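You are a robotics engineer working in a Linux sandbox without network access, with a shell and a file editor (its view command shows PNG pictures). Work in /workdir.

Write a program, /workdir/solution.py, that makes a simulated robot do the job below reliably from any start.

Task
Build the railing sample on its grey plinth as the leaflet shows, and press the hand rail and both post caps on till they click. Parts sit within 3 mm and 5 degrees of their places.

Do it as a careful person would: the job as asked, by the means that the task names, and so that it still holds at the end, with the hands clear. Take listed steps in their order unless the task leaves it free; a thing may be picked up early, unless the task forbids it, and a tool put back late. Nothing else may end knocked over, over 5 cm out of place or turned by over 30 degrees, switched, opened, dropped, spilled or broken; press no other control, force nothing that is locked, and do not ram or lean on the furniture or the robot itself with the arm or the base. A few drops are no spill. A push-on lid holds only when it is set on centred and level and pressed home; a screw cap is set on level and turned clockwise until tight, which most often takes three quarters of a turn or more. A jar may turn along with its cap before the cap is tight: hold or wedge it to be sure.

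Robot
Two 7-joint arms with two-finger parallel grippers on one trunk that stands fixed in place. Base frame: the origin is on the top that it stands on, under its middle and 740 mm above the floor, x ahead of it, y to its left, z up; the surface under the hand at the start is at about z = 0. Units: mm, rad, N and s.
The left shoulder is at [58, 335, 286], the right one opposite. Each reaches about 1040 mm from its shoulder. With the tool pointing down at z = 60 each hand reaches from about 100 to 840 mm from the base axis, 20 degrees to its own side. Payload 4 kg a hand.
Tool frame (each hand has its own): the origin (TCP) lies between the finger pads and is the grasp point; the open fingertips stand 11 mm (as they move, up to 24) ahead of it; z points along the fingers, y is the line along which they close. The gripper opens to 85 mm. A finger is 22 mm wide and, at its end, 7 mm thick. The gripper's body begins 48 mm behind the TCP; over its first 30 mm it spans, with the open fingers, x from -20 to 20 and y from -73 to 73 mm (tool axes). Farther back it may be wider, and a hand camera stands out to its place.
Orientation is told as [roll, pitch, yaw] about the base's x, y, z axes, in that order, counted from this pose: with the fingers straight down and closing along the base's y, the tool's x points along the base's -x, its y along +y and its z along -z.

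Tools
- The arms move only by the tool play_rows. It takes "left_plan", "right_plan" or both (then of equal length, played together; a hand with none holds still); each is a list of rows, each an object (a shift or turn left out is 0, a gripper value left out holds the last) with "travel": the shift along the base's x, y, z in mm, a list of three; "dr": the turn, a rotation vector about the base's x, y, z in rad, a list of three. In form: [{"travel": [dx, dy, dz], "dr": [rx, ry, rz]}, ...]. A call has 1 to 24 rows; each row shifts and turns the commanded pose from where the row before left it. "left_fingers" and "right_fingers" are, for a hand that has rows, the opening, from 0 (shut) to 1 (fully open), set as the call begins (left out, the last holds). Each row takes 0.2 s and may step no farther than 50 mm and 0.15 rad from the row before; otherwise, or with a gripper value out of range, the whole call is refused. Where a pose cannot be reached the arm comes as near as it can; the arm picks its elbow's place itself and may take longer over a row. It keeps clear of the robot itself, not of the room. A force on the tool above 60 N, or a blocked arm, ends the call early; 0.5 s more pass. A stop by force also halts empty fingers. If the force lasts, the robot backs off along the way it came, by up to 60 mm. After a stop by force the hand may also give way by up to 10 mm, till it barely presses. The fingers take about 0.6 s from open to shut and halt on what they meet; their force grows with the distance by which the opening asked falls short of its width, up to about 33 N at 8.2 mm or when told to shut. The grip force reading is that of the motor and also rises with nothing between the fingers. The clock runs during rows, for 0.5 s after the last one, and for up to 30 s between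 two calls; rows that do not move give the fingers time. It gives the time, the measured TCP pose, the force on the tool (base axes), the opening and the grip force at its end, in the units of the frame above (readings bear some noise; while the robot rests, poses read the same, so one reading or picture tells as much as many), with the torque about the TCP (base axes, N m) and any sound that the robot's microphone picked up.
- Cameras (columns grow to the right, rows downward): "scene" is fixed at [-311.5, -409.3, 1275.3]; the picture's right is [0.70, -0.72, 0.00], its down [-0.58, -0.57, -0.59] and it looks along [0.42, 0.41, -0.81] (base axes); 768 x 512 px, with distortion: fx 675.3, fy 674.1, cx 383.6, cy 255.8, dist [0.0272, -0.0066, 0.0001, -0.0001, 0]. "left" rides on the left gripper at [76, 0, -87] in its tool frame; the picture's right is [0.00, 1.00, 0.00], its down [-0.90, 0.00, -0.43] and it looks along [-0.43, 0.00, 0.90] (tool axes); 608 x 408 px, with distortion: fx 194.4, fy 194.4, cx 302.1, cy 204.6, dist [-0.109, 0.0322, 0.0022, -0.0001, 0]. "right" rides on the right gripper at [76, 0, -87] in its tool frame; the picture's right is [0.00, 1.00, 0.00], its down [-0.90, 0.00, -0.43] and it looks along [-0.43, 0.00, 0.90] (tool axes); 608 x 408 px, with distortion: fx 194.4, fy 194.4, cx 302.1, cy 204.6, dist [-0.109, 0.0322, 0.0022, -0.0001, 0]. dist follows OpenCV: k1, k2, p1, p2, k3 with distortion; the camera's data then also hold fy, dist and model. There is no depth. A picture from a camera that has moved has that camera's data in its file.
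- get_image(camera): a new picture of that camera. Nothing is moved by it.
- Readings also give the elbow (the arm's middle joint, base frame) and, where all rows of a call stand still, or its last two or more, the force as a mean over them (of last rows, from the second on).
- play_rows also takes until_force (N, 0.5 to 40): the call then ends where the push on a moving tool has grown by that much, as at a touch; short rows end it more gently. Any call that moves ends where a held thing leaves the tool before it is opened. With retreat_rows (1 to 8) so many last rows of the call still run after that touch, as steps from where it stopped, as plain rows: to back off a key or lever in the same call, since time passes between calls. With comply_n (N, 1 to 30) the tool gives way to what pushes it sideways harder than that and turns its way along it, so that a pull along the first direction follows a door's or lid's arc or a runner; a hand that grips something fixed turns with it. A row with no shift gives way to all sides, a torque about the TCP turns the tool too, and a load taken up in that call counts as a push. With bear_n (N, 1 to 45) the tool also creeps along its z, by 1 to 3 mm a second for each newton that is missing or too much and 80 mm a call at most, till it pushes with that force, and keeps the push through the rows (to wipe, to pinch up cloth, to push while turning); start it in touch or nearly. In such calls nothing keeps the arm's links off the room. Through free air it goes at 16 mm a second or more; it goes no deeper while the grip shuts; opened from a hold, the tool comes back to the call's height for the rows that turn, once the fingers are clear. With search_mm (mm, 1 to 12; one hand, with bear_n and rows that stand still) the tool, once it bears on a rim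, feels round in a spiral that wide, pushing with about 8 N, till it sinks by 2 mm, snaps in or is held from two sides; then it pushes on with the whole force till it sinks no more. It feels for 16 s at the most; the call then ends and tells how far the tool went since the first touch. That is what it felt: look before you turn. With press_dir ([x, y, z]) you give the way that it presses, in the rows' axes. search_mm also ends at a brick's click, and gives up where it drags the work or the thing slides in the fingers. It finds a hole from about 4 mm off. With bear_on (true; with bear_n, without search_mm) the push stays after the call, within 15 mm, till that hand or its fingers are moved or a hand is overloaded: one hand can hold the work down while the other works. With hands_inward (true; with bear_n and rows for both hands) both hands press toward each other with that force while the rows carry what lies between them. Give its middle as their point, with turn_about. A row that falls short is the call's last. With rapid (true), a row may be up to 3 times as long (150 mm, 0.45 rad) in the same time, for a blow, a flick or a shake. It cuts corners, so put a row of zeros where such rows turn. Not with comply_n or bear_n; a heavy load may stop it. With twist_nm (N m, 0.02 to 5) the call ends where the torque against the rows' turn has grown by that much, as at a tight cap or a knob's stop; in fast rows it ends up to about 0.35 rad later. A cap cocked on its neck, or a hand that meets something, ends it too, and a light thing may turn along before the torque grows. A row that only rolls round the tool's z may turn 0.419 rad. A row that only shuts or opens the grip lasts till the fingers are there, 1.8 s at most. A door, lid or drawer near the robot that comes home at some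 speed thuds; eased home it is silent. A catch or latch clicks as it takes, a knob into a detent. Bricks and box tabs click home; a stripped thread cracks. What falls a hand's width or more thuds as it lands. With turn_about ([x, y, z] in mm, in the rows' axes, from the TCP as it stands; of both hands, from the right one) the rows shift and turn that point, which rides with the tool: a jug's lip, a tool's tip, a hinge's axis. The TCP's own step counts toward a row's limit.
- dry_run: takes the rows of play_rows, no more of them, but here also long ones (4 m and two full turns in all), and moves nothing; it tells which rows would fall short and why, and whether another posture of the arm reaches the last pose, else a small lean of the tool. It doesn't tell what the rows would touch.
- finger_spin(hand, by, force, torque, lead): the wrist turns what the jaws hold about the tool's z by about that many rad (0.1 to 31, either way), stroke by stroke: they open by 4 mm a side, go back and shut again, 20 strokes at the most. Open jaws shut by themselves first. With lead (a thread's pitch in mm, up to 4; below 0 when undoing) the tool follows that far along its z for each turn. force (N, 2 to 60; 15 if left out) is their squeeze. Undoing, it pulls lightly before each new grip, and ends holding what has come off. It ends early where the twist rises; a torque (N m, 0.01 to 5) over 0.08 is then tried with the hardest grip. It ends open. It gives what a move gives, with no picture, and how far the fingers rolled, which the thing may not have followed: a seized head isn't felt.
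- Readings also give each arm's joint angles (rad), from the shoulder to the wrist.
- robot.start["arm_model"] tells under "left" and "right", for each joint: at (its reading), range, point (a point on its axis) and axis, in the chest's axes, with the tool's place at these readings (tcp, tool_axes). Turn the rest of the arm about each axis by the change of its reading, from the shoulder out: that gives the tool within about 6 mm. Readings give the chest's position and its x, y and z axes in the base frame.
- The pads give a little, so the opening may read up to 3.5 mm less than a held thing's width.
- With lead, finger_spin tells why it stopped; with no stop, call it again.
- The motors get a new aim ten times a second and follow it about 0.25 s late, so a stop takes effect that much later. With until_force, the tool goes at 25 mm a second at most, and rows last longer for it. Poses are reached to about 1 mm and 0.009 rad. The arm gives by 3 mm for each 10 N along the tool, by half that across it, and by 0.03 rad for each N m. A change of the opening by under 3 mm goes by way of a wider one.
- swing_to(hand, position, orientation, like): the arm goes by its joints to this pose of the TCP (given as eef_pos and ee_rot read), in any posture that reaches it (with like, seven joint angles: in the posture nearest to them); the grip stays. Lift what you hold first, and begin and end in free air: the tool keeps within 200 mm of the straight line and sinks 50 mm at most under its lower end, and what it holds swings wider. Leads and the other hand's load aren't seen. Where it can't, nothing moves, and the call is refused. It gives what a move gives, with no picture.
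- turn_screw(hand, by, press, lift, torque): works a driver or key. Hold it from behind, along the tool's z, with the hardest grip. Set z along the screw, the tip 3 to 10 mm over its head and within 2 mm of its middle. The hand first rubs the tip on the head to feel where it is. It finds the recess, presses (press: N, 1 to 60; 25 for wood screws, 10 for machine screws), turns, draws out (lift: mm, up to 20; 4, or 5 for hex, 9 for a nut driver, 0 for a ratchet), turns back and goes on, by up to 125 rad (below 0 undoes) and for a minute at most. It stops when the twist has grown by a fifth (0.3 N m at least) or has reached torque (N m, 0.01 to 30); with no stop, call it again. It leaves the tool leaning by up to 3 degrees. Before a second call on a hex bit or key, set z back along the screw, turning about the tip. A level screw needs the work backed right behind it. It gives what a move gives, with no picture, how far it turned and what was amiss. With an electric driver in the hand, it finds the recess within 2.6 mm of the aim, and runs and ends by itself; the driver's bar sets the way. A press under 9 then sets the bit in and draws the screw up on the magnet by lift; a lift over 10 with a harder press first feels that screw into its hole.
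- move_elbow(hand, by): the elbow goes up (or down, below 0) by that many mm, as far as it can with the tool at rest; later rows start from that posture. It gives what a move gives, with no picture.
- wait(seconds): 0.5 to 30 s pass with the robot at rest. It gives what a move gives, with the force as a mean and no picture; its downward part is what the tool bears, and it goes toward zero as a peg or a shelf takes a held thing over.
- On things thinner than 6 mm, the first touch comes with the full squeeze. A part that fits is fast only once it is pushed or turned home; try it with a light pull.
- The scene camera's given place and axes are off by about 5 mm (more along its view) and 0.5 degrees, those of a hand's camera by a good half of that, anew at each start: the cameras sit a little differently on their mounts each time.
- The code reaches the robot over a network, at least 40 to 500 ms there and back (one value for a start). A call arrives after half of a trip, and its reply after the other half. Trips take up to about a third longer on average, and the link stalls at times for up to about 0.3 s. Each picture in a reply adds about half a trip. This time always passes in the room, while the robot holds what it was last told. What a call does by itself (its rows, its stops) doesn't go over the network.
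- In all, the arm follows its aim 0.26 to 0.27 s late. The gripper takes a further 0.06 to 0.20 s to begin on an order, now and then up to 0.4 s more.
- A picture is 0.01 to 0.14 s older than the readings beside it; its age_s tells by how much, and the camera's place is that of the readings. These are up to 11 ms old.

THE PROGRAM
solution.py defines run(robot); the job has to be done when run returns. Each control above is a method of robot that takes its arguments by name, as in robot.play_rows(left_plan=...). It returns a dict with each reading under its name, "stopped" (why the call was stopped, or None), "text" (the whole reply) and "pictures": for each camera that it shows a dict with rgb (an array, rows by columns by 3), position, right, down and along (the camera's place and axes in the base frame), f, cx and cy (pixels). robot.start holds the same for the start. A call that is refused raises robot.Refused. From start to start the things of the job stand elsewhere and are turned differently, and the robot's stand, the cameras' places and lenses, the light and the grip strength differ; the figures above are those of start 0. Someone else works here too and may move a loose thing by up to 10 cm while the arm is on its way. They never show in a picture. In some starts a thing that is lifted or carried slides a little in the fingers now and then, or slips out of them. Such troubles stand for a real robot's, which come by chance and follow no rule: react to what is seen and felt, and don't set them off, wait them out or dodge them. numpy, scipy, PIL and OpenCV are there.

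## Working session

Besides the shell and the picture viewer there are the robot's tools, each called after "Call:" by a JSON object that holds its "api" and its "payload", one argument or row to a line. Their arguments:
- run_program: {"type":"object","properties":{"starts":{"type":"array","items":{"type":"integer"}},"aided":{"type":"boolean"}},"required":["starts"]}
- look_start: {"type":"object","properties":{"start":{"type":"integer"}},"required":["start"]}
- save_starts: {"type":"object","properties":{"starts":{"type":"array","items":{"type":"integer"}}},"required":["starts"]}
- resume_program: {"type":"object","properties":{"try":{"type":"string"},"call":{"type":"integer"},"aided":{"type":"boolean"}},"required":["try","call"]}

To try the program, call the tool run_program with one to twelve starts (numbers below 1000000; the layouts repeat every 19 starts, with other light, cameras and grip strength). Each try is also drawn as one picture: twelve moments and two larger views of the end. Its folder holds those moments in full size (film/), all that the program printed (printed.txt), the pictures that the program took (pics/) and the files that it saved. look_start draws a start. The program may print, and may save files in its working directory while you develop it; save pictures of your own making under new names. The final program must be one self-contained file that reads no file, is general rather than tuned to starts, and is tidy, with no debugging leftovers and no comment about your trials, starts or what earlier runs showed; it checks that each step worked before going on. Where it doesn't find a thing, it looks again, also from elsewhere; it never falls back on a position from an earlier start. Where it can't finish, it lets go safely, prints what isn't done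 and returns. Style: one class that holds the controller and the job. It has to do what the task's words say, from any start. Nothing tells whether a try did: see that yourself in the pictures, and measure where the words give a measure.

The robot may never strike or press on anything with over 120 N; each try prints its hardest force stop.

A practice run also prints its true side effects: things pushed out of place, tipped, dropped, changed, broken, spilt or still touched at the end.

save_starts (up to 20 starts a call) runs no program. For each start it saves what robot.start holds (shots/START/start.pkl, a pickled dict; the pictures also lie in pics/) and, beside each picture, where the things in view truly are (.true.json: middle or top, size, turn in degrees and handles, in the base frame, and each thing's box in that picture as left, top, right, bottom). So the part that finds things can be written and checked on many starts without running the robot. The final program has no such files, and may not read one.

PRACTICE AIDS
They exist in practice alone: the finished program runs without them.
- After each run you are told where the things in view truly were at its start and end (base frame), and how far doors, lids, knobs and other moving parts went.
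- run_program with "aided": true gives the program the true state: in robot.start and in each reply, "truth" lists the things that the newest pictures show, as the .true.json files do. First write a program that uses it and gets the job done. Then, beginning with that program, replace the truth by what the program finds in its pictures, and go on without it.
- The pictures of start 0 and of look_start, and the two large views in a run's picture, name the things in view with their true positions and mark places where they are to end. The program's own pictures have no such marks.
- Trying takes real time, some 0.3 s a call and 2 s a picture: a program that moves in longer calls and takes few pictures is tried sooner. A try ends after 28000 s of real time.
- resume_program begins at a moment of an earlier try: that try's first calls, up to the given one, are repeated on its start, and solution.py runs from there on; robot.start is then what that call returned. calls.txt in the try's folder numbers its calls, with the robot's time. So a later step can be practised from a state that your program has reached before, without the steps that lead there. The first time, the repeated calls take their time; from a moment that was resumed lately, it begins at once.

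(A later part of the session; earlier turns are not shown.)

View /workdir/v/s0.png

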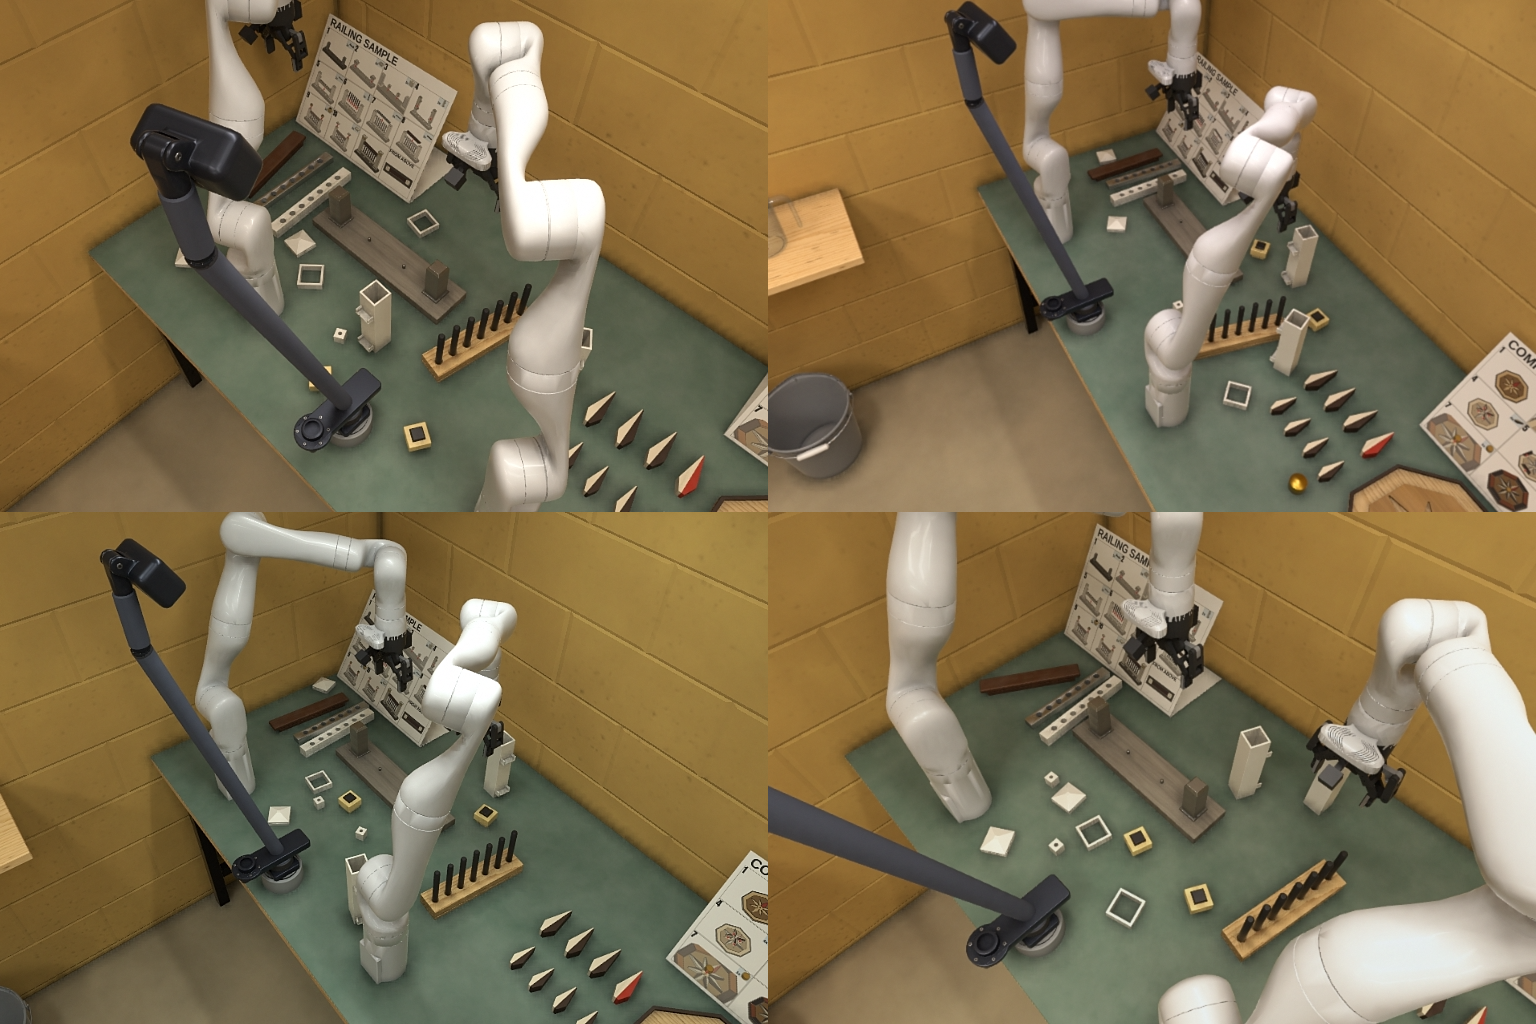

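View /workdir/v/s1.png

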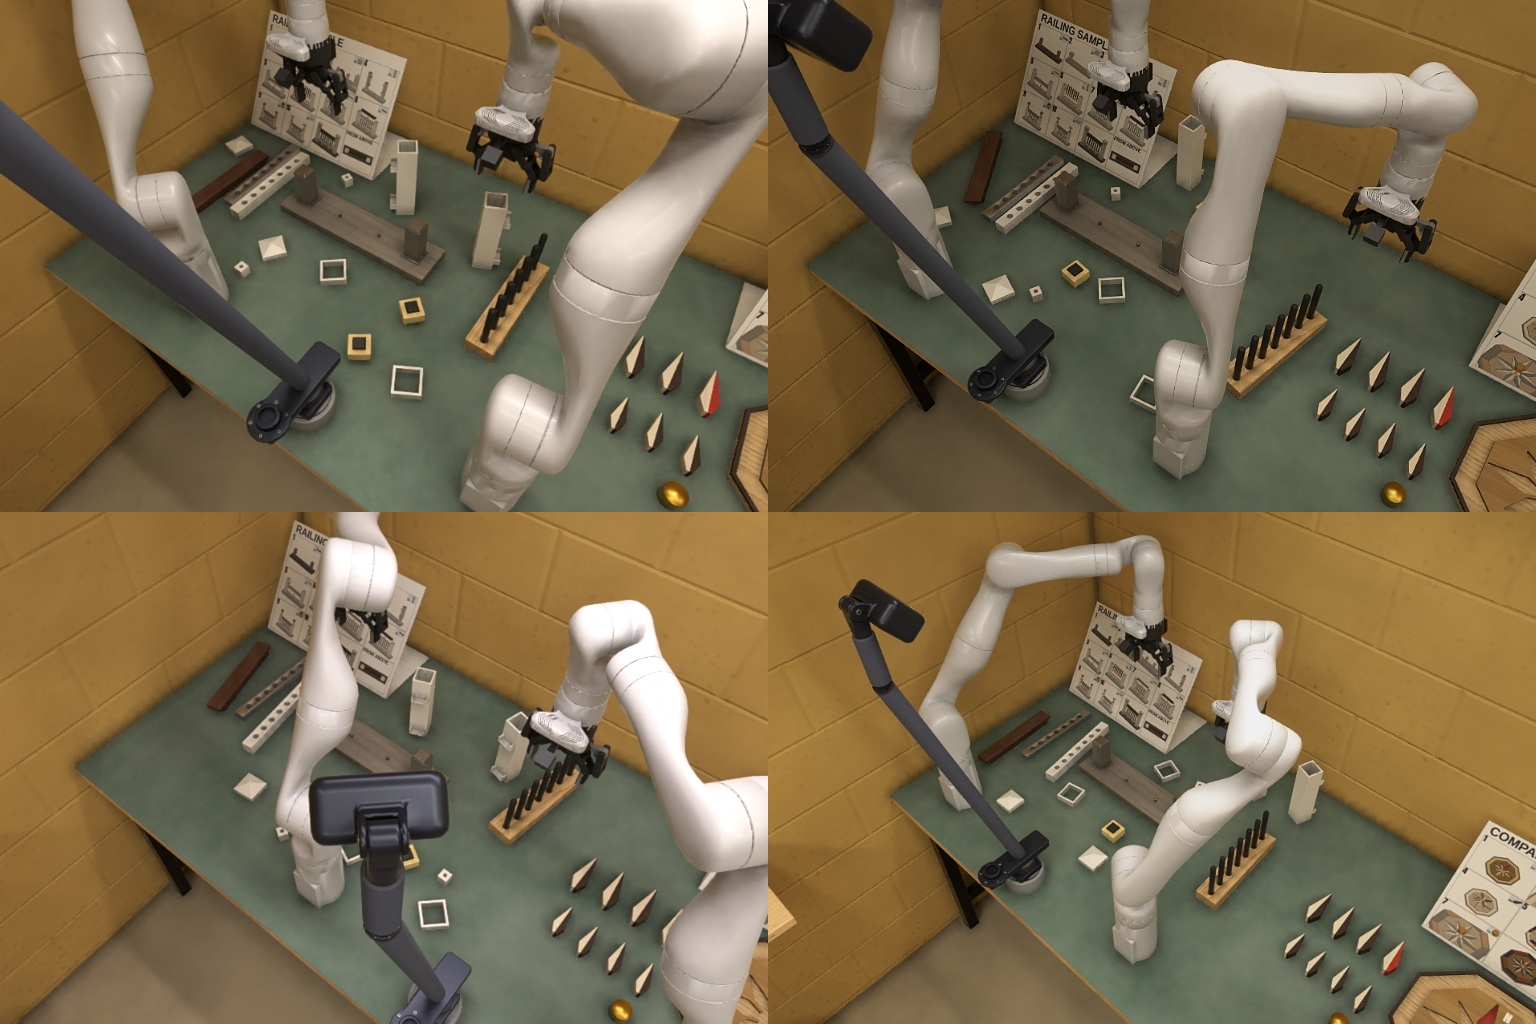

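View /workdir/v/s2.png

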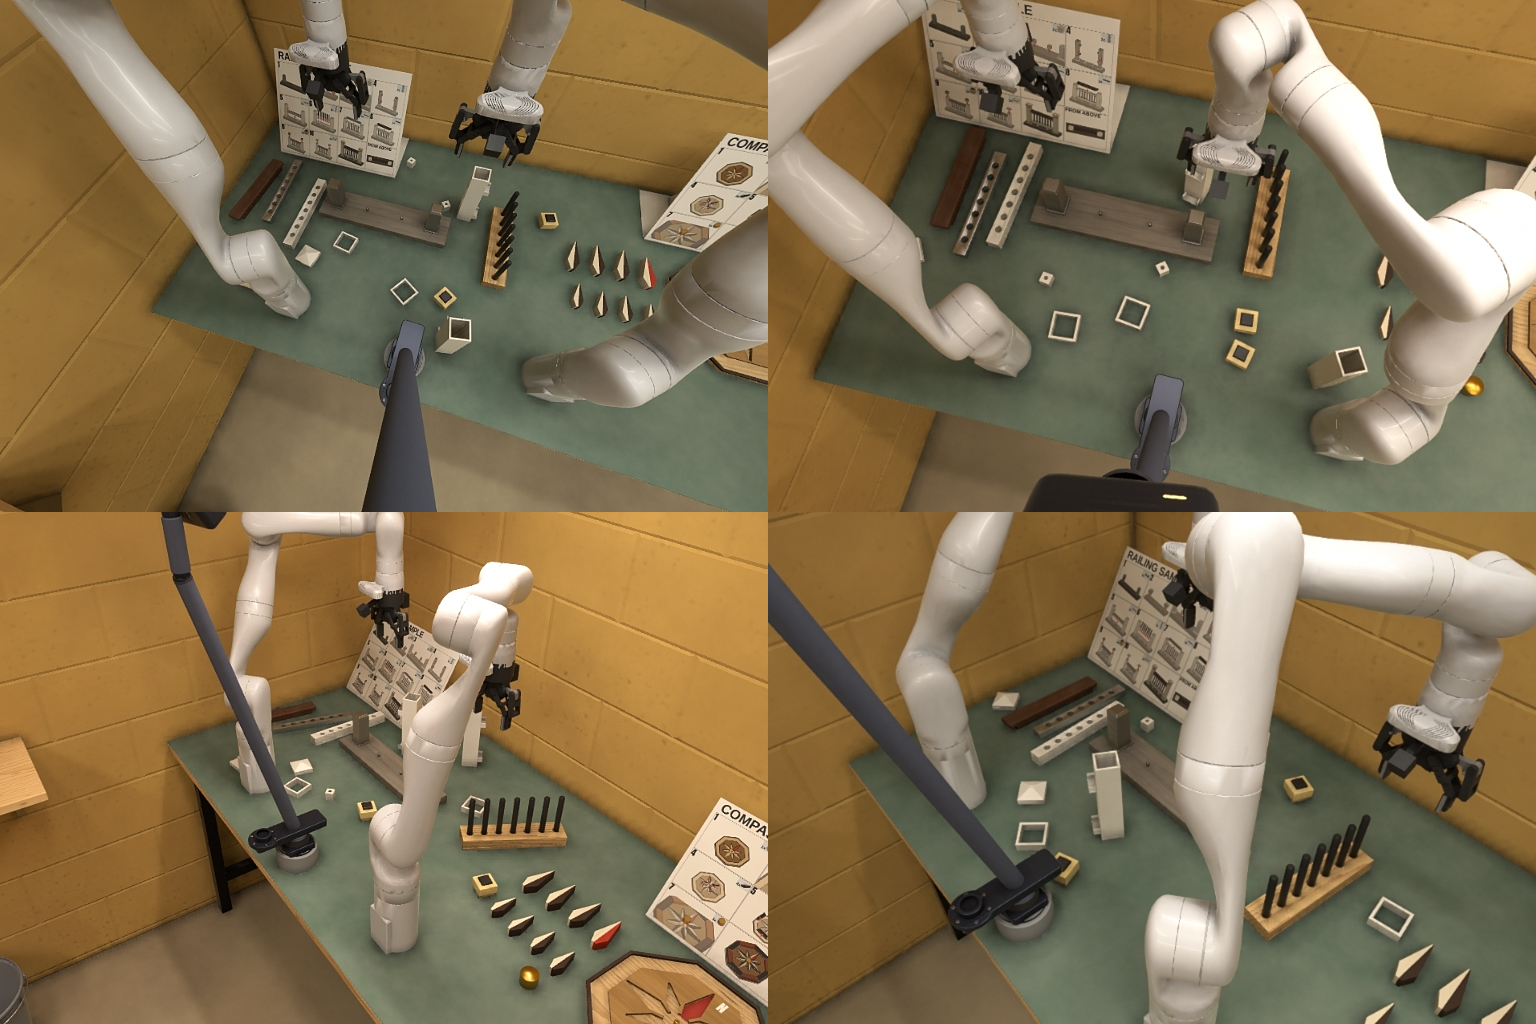

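View /workdir/v/s3.png

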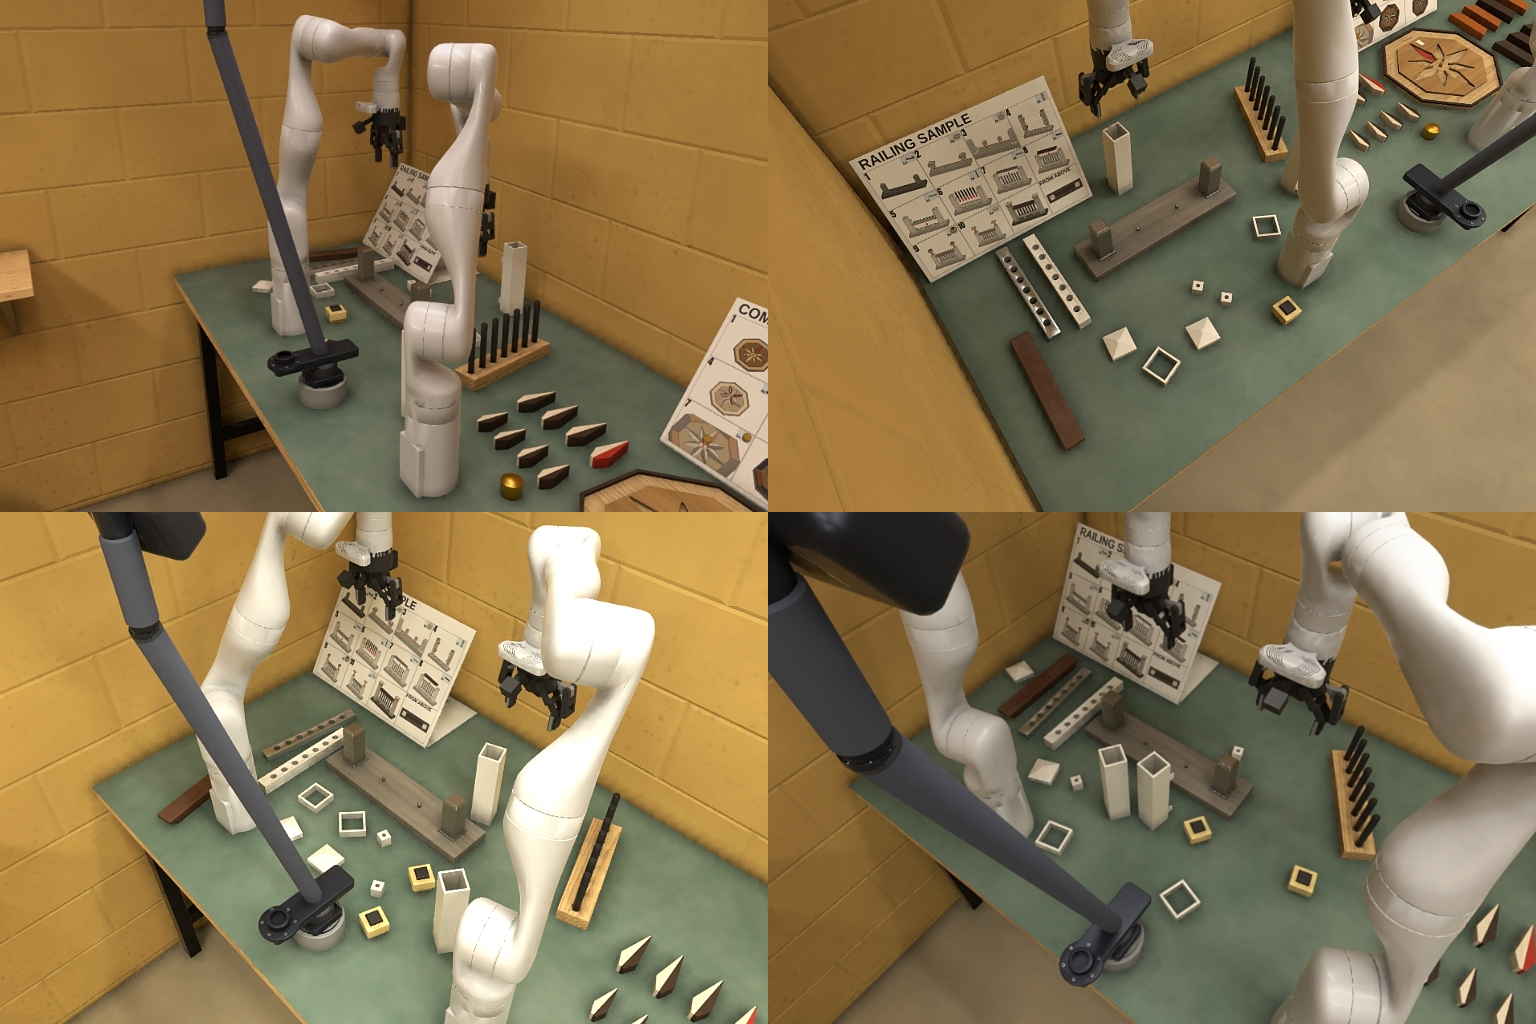

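View /workdir/v/s4.png

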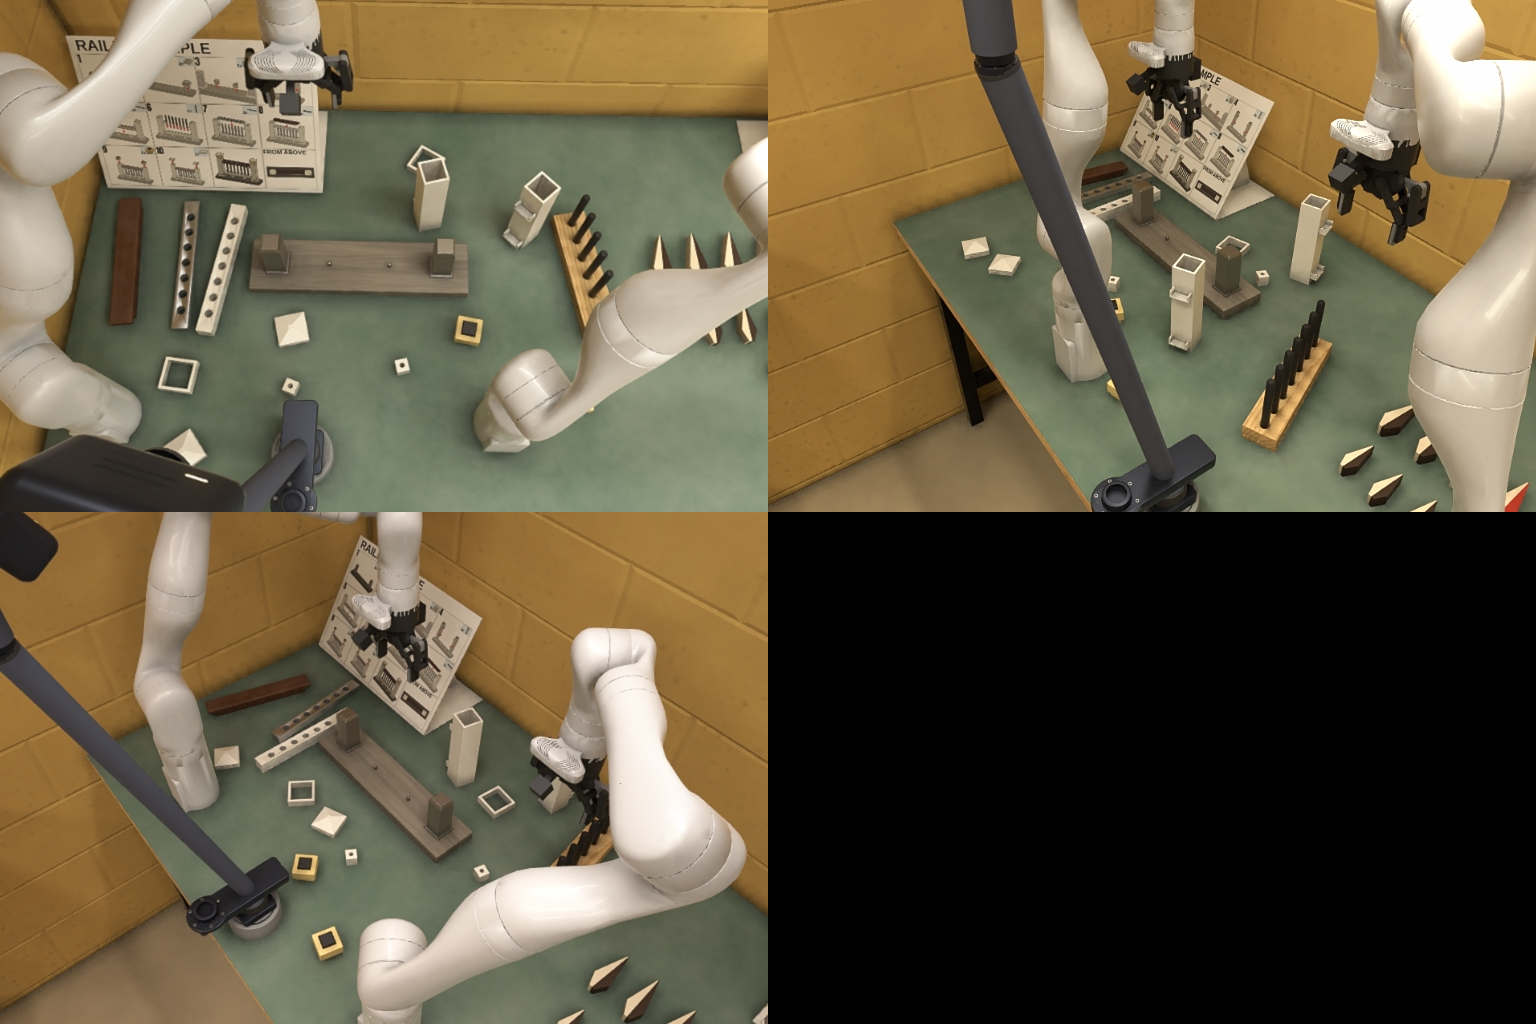

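```bash
cd /workdir; cat > geo.py <<'E'
import numpy as np, cv2, json, pickle
def Kd(p):
    return np.array([[p['f'],0,p['cx']],[0,p.get('fy',p['f']),p['cy']],[0,0,1.]]), np.array(p['dist'],float)
def Rm(p):
    R=np.array([p['right'],p['down'],p['along']],float).T
    u,s,vt=np.linalg.svd(R); return u@vt
def ray(p,uv):
    K,d=Kd(p)
    n=cv2.undistortPointsIter(np.array(uv,float).reshape(-1,1,2),K,d,None,None,(3,50,1e-9)).reshape(-1,2)
    return np.c_[n,np.ones(len(n))]@Rm(p).T
def onz(p,uv,z):
    r=ray(p,uv); o=np.array(p['position'],float)
    return o+r*((z-o[2])/r[:,2])[:,None]
def proj(p,P):
    K,d=Kd(p); c=(np.array(P,float).reshape(-1,3)-np.array(p['position']))@Rm(p)
    return cv2.projectPoints(c,np.zeros(3),np.zeros(3),K,d)[0].reshape(-1,2)
def tri(obs):
    A=np.zeros((3,3));b=np.zeros(3)
    for p,uv in obs:
        r=ray(p,uv)[0]; r/=np.linalg.norm(r); M=np.eye(3)-np.outer(r,r); A+=M; b+=M@np.array(p['position'])
    return np.linalg.solve(A,b)
def st(i): return pickle.load(open(f'/workdir/shots/{i}/start.pkl','rb'))
def load(path):
    p=json.load(open(path[:-4]+'.json')); p['rgb']=cv2.imread(path)[:,:,::-1].copy(); return p
E
python3 -c "
from geo import *
np.set_printoptions(precision=1,suppress=True)
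d=st(0); s=d['pictures']['scene']; l=d['pictures']['left']
print(onz(s,[(296,121),(410,203)],0))
print(onz(l,[(352,190),(160,190)],0))
print(tri([(s,(330,13.5)),(l,(376,375))]), tri([(s,(457,91.5)),(l,(80,352))]))
print('plinth',onz(s,[(313,216),(437,317),(466,293)],18))
print('table',onz(s,[(90,250),(296,118),(330,511),(690,325)],0))
"

```

```text
[[508.4 724.1   0. ]
 [511.2 302.3   0. ]]
[[497.8 731.5   0. ]
 [496.2 290.3   0. ]]
[647.3 714.8 277.1] [649.4 300.7 261.9]
plinth [[306.9 431.   18. ]
 [304.2  30.7  18. ]
 [395.   25.8  18. ]]
table [[-116.8  738.7    0. ]
 [ 516.3  733.     0. ]
 [-130.6  -96.1    0. ]
 [ 679.9 -366.5    0. ]]
```

```bash
cd /workdir; cat > base.py <<'E'
import numpy as np, cv2, math, pickle, os
from scipy.spatial.transform import Rotation as Rot
np.set_printoptions(precision=2,suppress=True,linewidth=200)
R0=np.diag([-1.,1,-1])
def rot(r=0,p=0,y=0): return Rot.from_euler('xyz',[r,p,y]).as_matrix()@R0
class B:
    def __init__(s,robot):
        s.r=robot; s.last=robot.start; s.cmd={}
        for h in('left','right'): s.sync(h)
    def sync(s,h): s.cmd[h]=s.pose(h)
    def pose(s,h): return np.array(s.last[h+'_eef_pos'],float),rot(*s.last[h+'_ee_rot'])
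    def rows(s,h,p,R,step=45,astep=0.14):
        p0,Ra=s.cmd[h]; d=np.array(p,float)-p0; w=Rot.from_matrix(R@Ra.T).as_rotvec()
        n=max(1,math.ceil(max(np.linalg.norm(d)/step,np.linalg.norm(w)/astep)))
        return [{'travel':(d/n).tolist(),'dr':(w/n).tolist()} for _ in range(n)]
    def go(s,h,p,R=None,step=45,astep=0.14,fingers=None,**kw):
        R=s.cmd[h][1] if R is None else R
        rows=s.rows(h,p,R,step,astep)
        for i in range(0,len(rows),24):
            a={h+'_plan':rows[i:i+24]}
            if fingers is not None: a[h+'_fingers']=fingers
            s.last=s.r.play_rows(**a,**kw)
            if s.last['stopped']: print('STOP',s.last['stopped']); s.sync(h); return s.last
        s.cmd[h]=(np.array(p,float),R); return s.last
    def pic(s,h):
        o=s.r.get_image(camera=h); return o['pictures'][h]
E
cat > solution.py <<'E'
import sys,os
print(os.getcwd(), os.listdir('.'), os.path.exists('/workdir/base.py'))
E
cat base.py >> solution.py; cat >> solution.py <<'E'
def run(robot):
    b=B(robot)
    n=np.array([-0.876,0,0.482]); up=np.array([0.482,0,0.876])
    R=rot(0,-0.62,0)
    o=b.go('left',[380,620,300],R); print(o['text']); print(o.keys(), o['pictures'].keys())
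    for v in (200,110,30):
      for y in (675,570,460,350):
        c=np.array([503,y,0])+up*(v-5)+n*145
        p=c-R@np.array([76,0,-87])
        p[2]=max(p[2],45)
        b.go('left',p,R); b.pic('left')
    print(b.last['text'])
E
```

```text
(no output)
```

Call:
{"api": "run_program", "payload": {
  "starts": [0],
  "aided": true
}}

```text
start 0: the program ran to its end; ended at 37 s after 25 calls; force stops 0; side effects: none; picture: runs/002_start0/film.png
truly, at the start (base frame, mm): post skirt middle [182.0, 308.0, 9.0], turned 42.0 degrees; post sleeve middle [165.0, 90.0, 95.0], turned 176.0 degrees; foot block middle [115.0, 452.0, 12.0], turned 115.0 degrees; amber post light middle [69.0, -123.0, 21.0], turned 148.0 degrees; post skirt middle [473.0, 229.0, 9.0], turned -13.0 degrees; post sleeve middle [358.0, -250.0, 95.0], turned -148.0 degrees; foot block middle [121.0, 147.0, 12.0], turned 117.0 degrees; amber post light middle [22.0, 100.0, 21.0], turned 137.0 degrees; thick bottom rail middle [330.0, 470.0, 14.0], turned 2.0 degrees; silver top rail middle [342.0, 552.0, 9.0], turned 0.0 degrees; black baluster middle [215.0, -47.0, 71.0], turned -103.0 degrees; black baluster middle [251.0, -55.0, 71.0], turned -103.0 degrees; black baluster middle [286.0, -63.0, 71.0], turned -103.0 degrees; black baluster middle [321.0, -71.0, 71.0], turned -103.0 degrees; black baluster middle [356.0, -79.0, 71.0], turned -103.0 degrees; black baluster middle [391.0, -88.0, 71.0], turned -103.0 degrees
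truly, at the end (base frame, mm): post skirt middle [182.0, 308.0, 9.0], turned 42.0 degrees; post sleeve middle [165.0, 90.0, 95.0], turned 176.0 degrees; foot block middle [115.0, 452.0, 12.0], turned 115.0 degrees; amber post light middle [69.0, -123.0, 21.0], turned 148.0 degrees; post skirt middle [473.0, 229.0, 9.0], turned -13.0 degrees; post sleeve middle [358.0, -250.0, 95.0], turned -148.0 degrees; foot block middle [121.0, 147.0, 12.0], turned 117.0 degrees; amber post light middle [22.0, 100.0, 21.0], turned 137.0 degrees; thick bottom rail middle [330.0, 470.0, 14.0], turned 2.0 degrees; silver top rail middle [342.0, 552.0, 9.0], turned 0.0 degrees; black baluster middle [215.0, -47.0, 71.0], turned -103.0 degrees; black baluster middle [251.0, -55.0, 71.0], turned -103.0 degrees; black baluster middle [286.0, -63.0, 71.0], turned -103.0 degrees; black baluster middle [321.0, -71.0, 71.0], turned -103.0 degrees; black baluster middle [356.0, -79.0, 71.0], turned -103.0 degrees; black baluster middle [391.0, -88.0, 71.0], turned -103.0 degrees
/workdir/runs/002_start0 ['.link', 'solution.py', 'printed.txt', 'pics'] True
clock: 1.9
left_eef_pos: [379.4, 620.5, 301.0]
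left_ee_rot: [0.002, -0.618, -0.005]
left_contact_force: [0.3, 0.0, 0.3]
left_ft_torque: [0.0, -0.01, 0.02]
left_width: 85.3
left_grip_force: 0.0
left_joint angles: [-0.867, 0.108, 0.286, 1.967, -0.756, 0.941, -1.569]
left_elbow: [84.4, 371.5, 704.9]
right_eef_pos: [375.3, 24.3, 365.1]
right_ee_rot: [0.0, 0.0, 0.0]
right_contact_force: [-0.2, 0.1, 0.5]
right_ft_torque: [-0.01, 0.01, 0.0]
right_width: 85.4
right_grip_force: 0.1
right_joint angles: [0.881, 0.387, 0.066, 1.185, -0.026, 1.569, 2.321]
right_elbow: [167.3, -211.0, 676.3]
left joints allow a turn about the tool's z of: [4.712, -1.396]
chest position: [-0.1, 0.0, 285.7]
chest axes: [[1.0, 0.0, 0.0], [0.0, 1.0, 0.0], [0.0, 0.0, 1.0]]
dict_keys(['stopped', 'text', 'clock', 'left_eef_pos', 'left_ee_rot', 'left_contact_force', 'left_ft_torque', 'left_width', 'left_grip_force', 'left_joint angles', 'left_elbow', 'right_eef_pos', 'right_ee_rot', 'right_contact_force', 'right_ft_torque', 'right_width', 'right_grip_force', 'right_joint angles', 'right_elbow', "left joints allow a turn about the tool's z of", 'chest position', 'chest axes', 'truth', 'pictures']) dict_keys([])
clock: 36.5
left_eef_pos: [502.0, 352.1, 63.3]
left_ee_rot: [0.002, -0.618, 0.0]
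left_contact_force: [0.1, -0.3, 0.4]
left_ft_torque: [0.03, -0.03, 0.02]
left_width: 85.3
left_grip_force: 0.0
left_joint angles: [0.098, 0.621, 0.241, 2.466, -2.829, 0.579, -0.264]
left_elbow: [309.9, 311.4, 626.7]
right_eef_pos: [375.4, 24.3, 364.9]
right_ee_rot: [0.0, 0.0, 0.0]
right_contact_force: [0.4, -0.6, -0.1]
right_ft_torque: [0.01, -0.01, 0.0]
right_width: 85.4
right_grip_force: 0.1
right_joint angles: [0.881, 0.389, 0.066, 1.183, -0.024, 1.571, 2.321]
right_elbow: [167.3, -211.0, 676.3]
left joints allow a turn about the tool's z of: [2.793, -2.967]
chest position: [-0.1, 0.0, 285.7]
chest axes: [[1.0, 0.0, 0.0], [0.0, 1.0, 0.0], [0.0, 0.0, 1.0]]
```

```bash
cd /workdir; ls runs/002_start0 runs/002_start0/pics runs/002_start0/film; cat runs/002_start0/calls.txt | head -8 | cut -c1-200; cat > mont.py <<'E'
import sys,cv2,numpy as np
def mont(ims,cols,out,scale=1):
    ims=[cv2.resize(i,None,fx=scale,fy=scale,interpolation=cv2.INTER_CUBIC if scale>1 else cv2.INTER_AREA) for i in ims]
    h=max(i.shape[0] for i in ims); w=max(i.shape[1] for i in ims)
    rows=(len(ims)+cols-1)//cols
    M=np.zeros((rows*h,cols*w,3),np.uint8)
    for k,i in enumerate(ims): M[k//cols*h:k//cols*h+i.shape[0],k%cols*w:k%cols*w+i.shape[1]]=i
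    cv2.imwrite(out,M)
if __name__=='__main__':
    mont([cv2.imread(f) for f in sys.argv[3:]],int(sys.argv[1]),'/workdir/v/m.png',float(sys.argv[2]))
E
python3 mont.py 3 0.8 runs/002_start0/pics/*left.png
```

```text
runs/002_start0:
calls.txt
film
film.png
pics
printed.txt
solution.py

runs/002_start0/film:
00_0s.png
01_6s.png
02_6s.png
03_14s.png
04_19s.png
05_19s.png
06_25s.png
07_25s.png
08_31s.png
09_37s.png
10_37s.png
11_37s.png

runs/002_start0/pics:
000_left.json
000_left.png
000_right.json
000_right.png
000_scene.json
000_scene.png
003_left.json
003_left.png
006_left.json
006_left.png
008_left.json
008_left.png
011_left.json
011_left.png
013_left.json
013_left.png
016_left.json
016_left.png
018_left.json
018_left.png
021_left.json
021_left.png
023_left.json
023_left.png
026_left.json
026_left.png
028_left.json
028_left.png
031_left.json
031_left.png
1 1.9 s play_rows
2 4.8 s play_rows
3 5.4 s get_image
4 8.0 s play_rows
5 8.5 s get_image
6 10.3 s play_rows
7 10.8 s get_image
8 13.4 s play_rows
```

View /workdir/v/m.png

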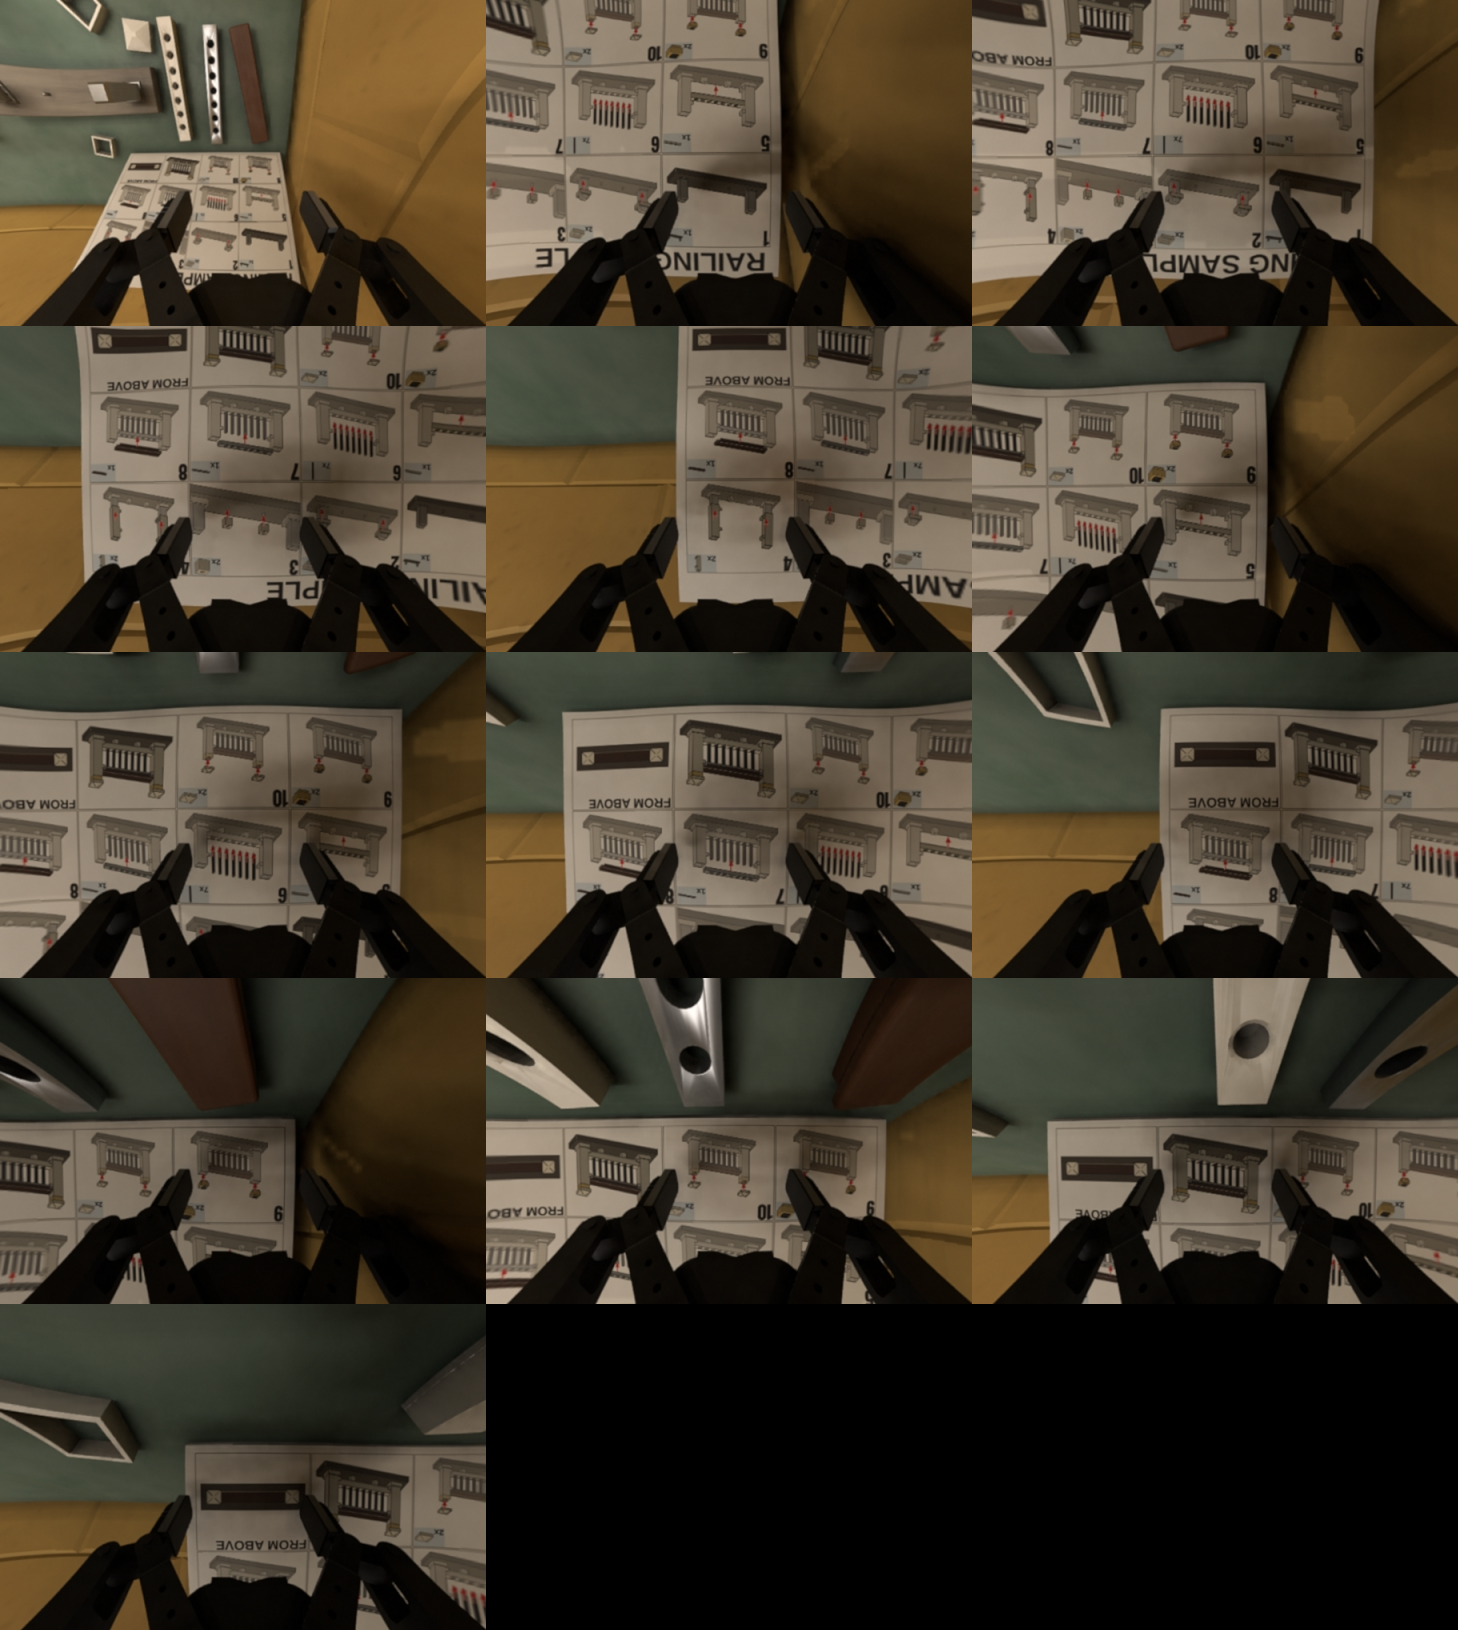

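```bash
cd /workdir; python3 -c "
import cv2,numpy as np
from mont import mont
def g(n,x0,y0,x1,y1):
    i=cv2.imread(f'runs/002_start0/pics/{n}_left.png')[y0:y1,x0:x1][::-1,::-1]
    return np.clip(i*1.9,0,255).astype(np.uint8)
mont([g('003',90,70,380,310),g('008',105,70,395,310),g('011',235,70,525,310),g('018',100,70,390,310)],2,'v/m.png',2.8)
"
```

```text
(no output)
```

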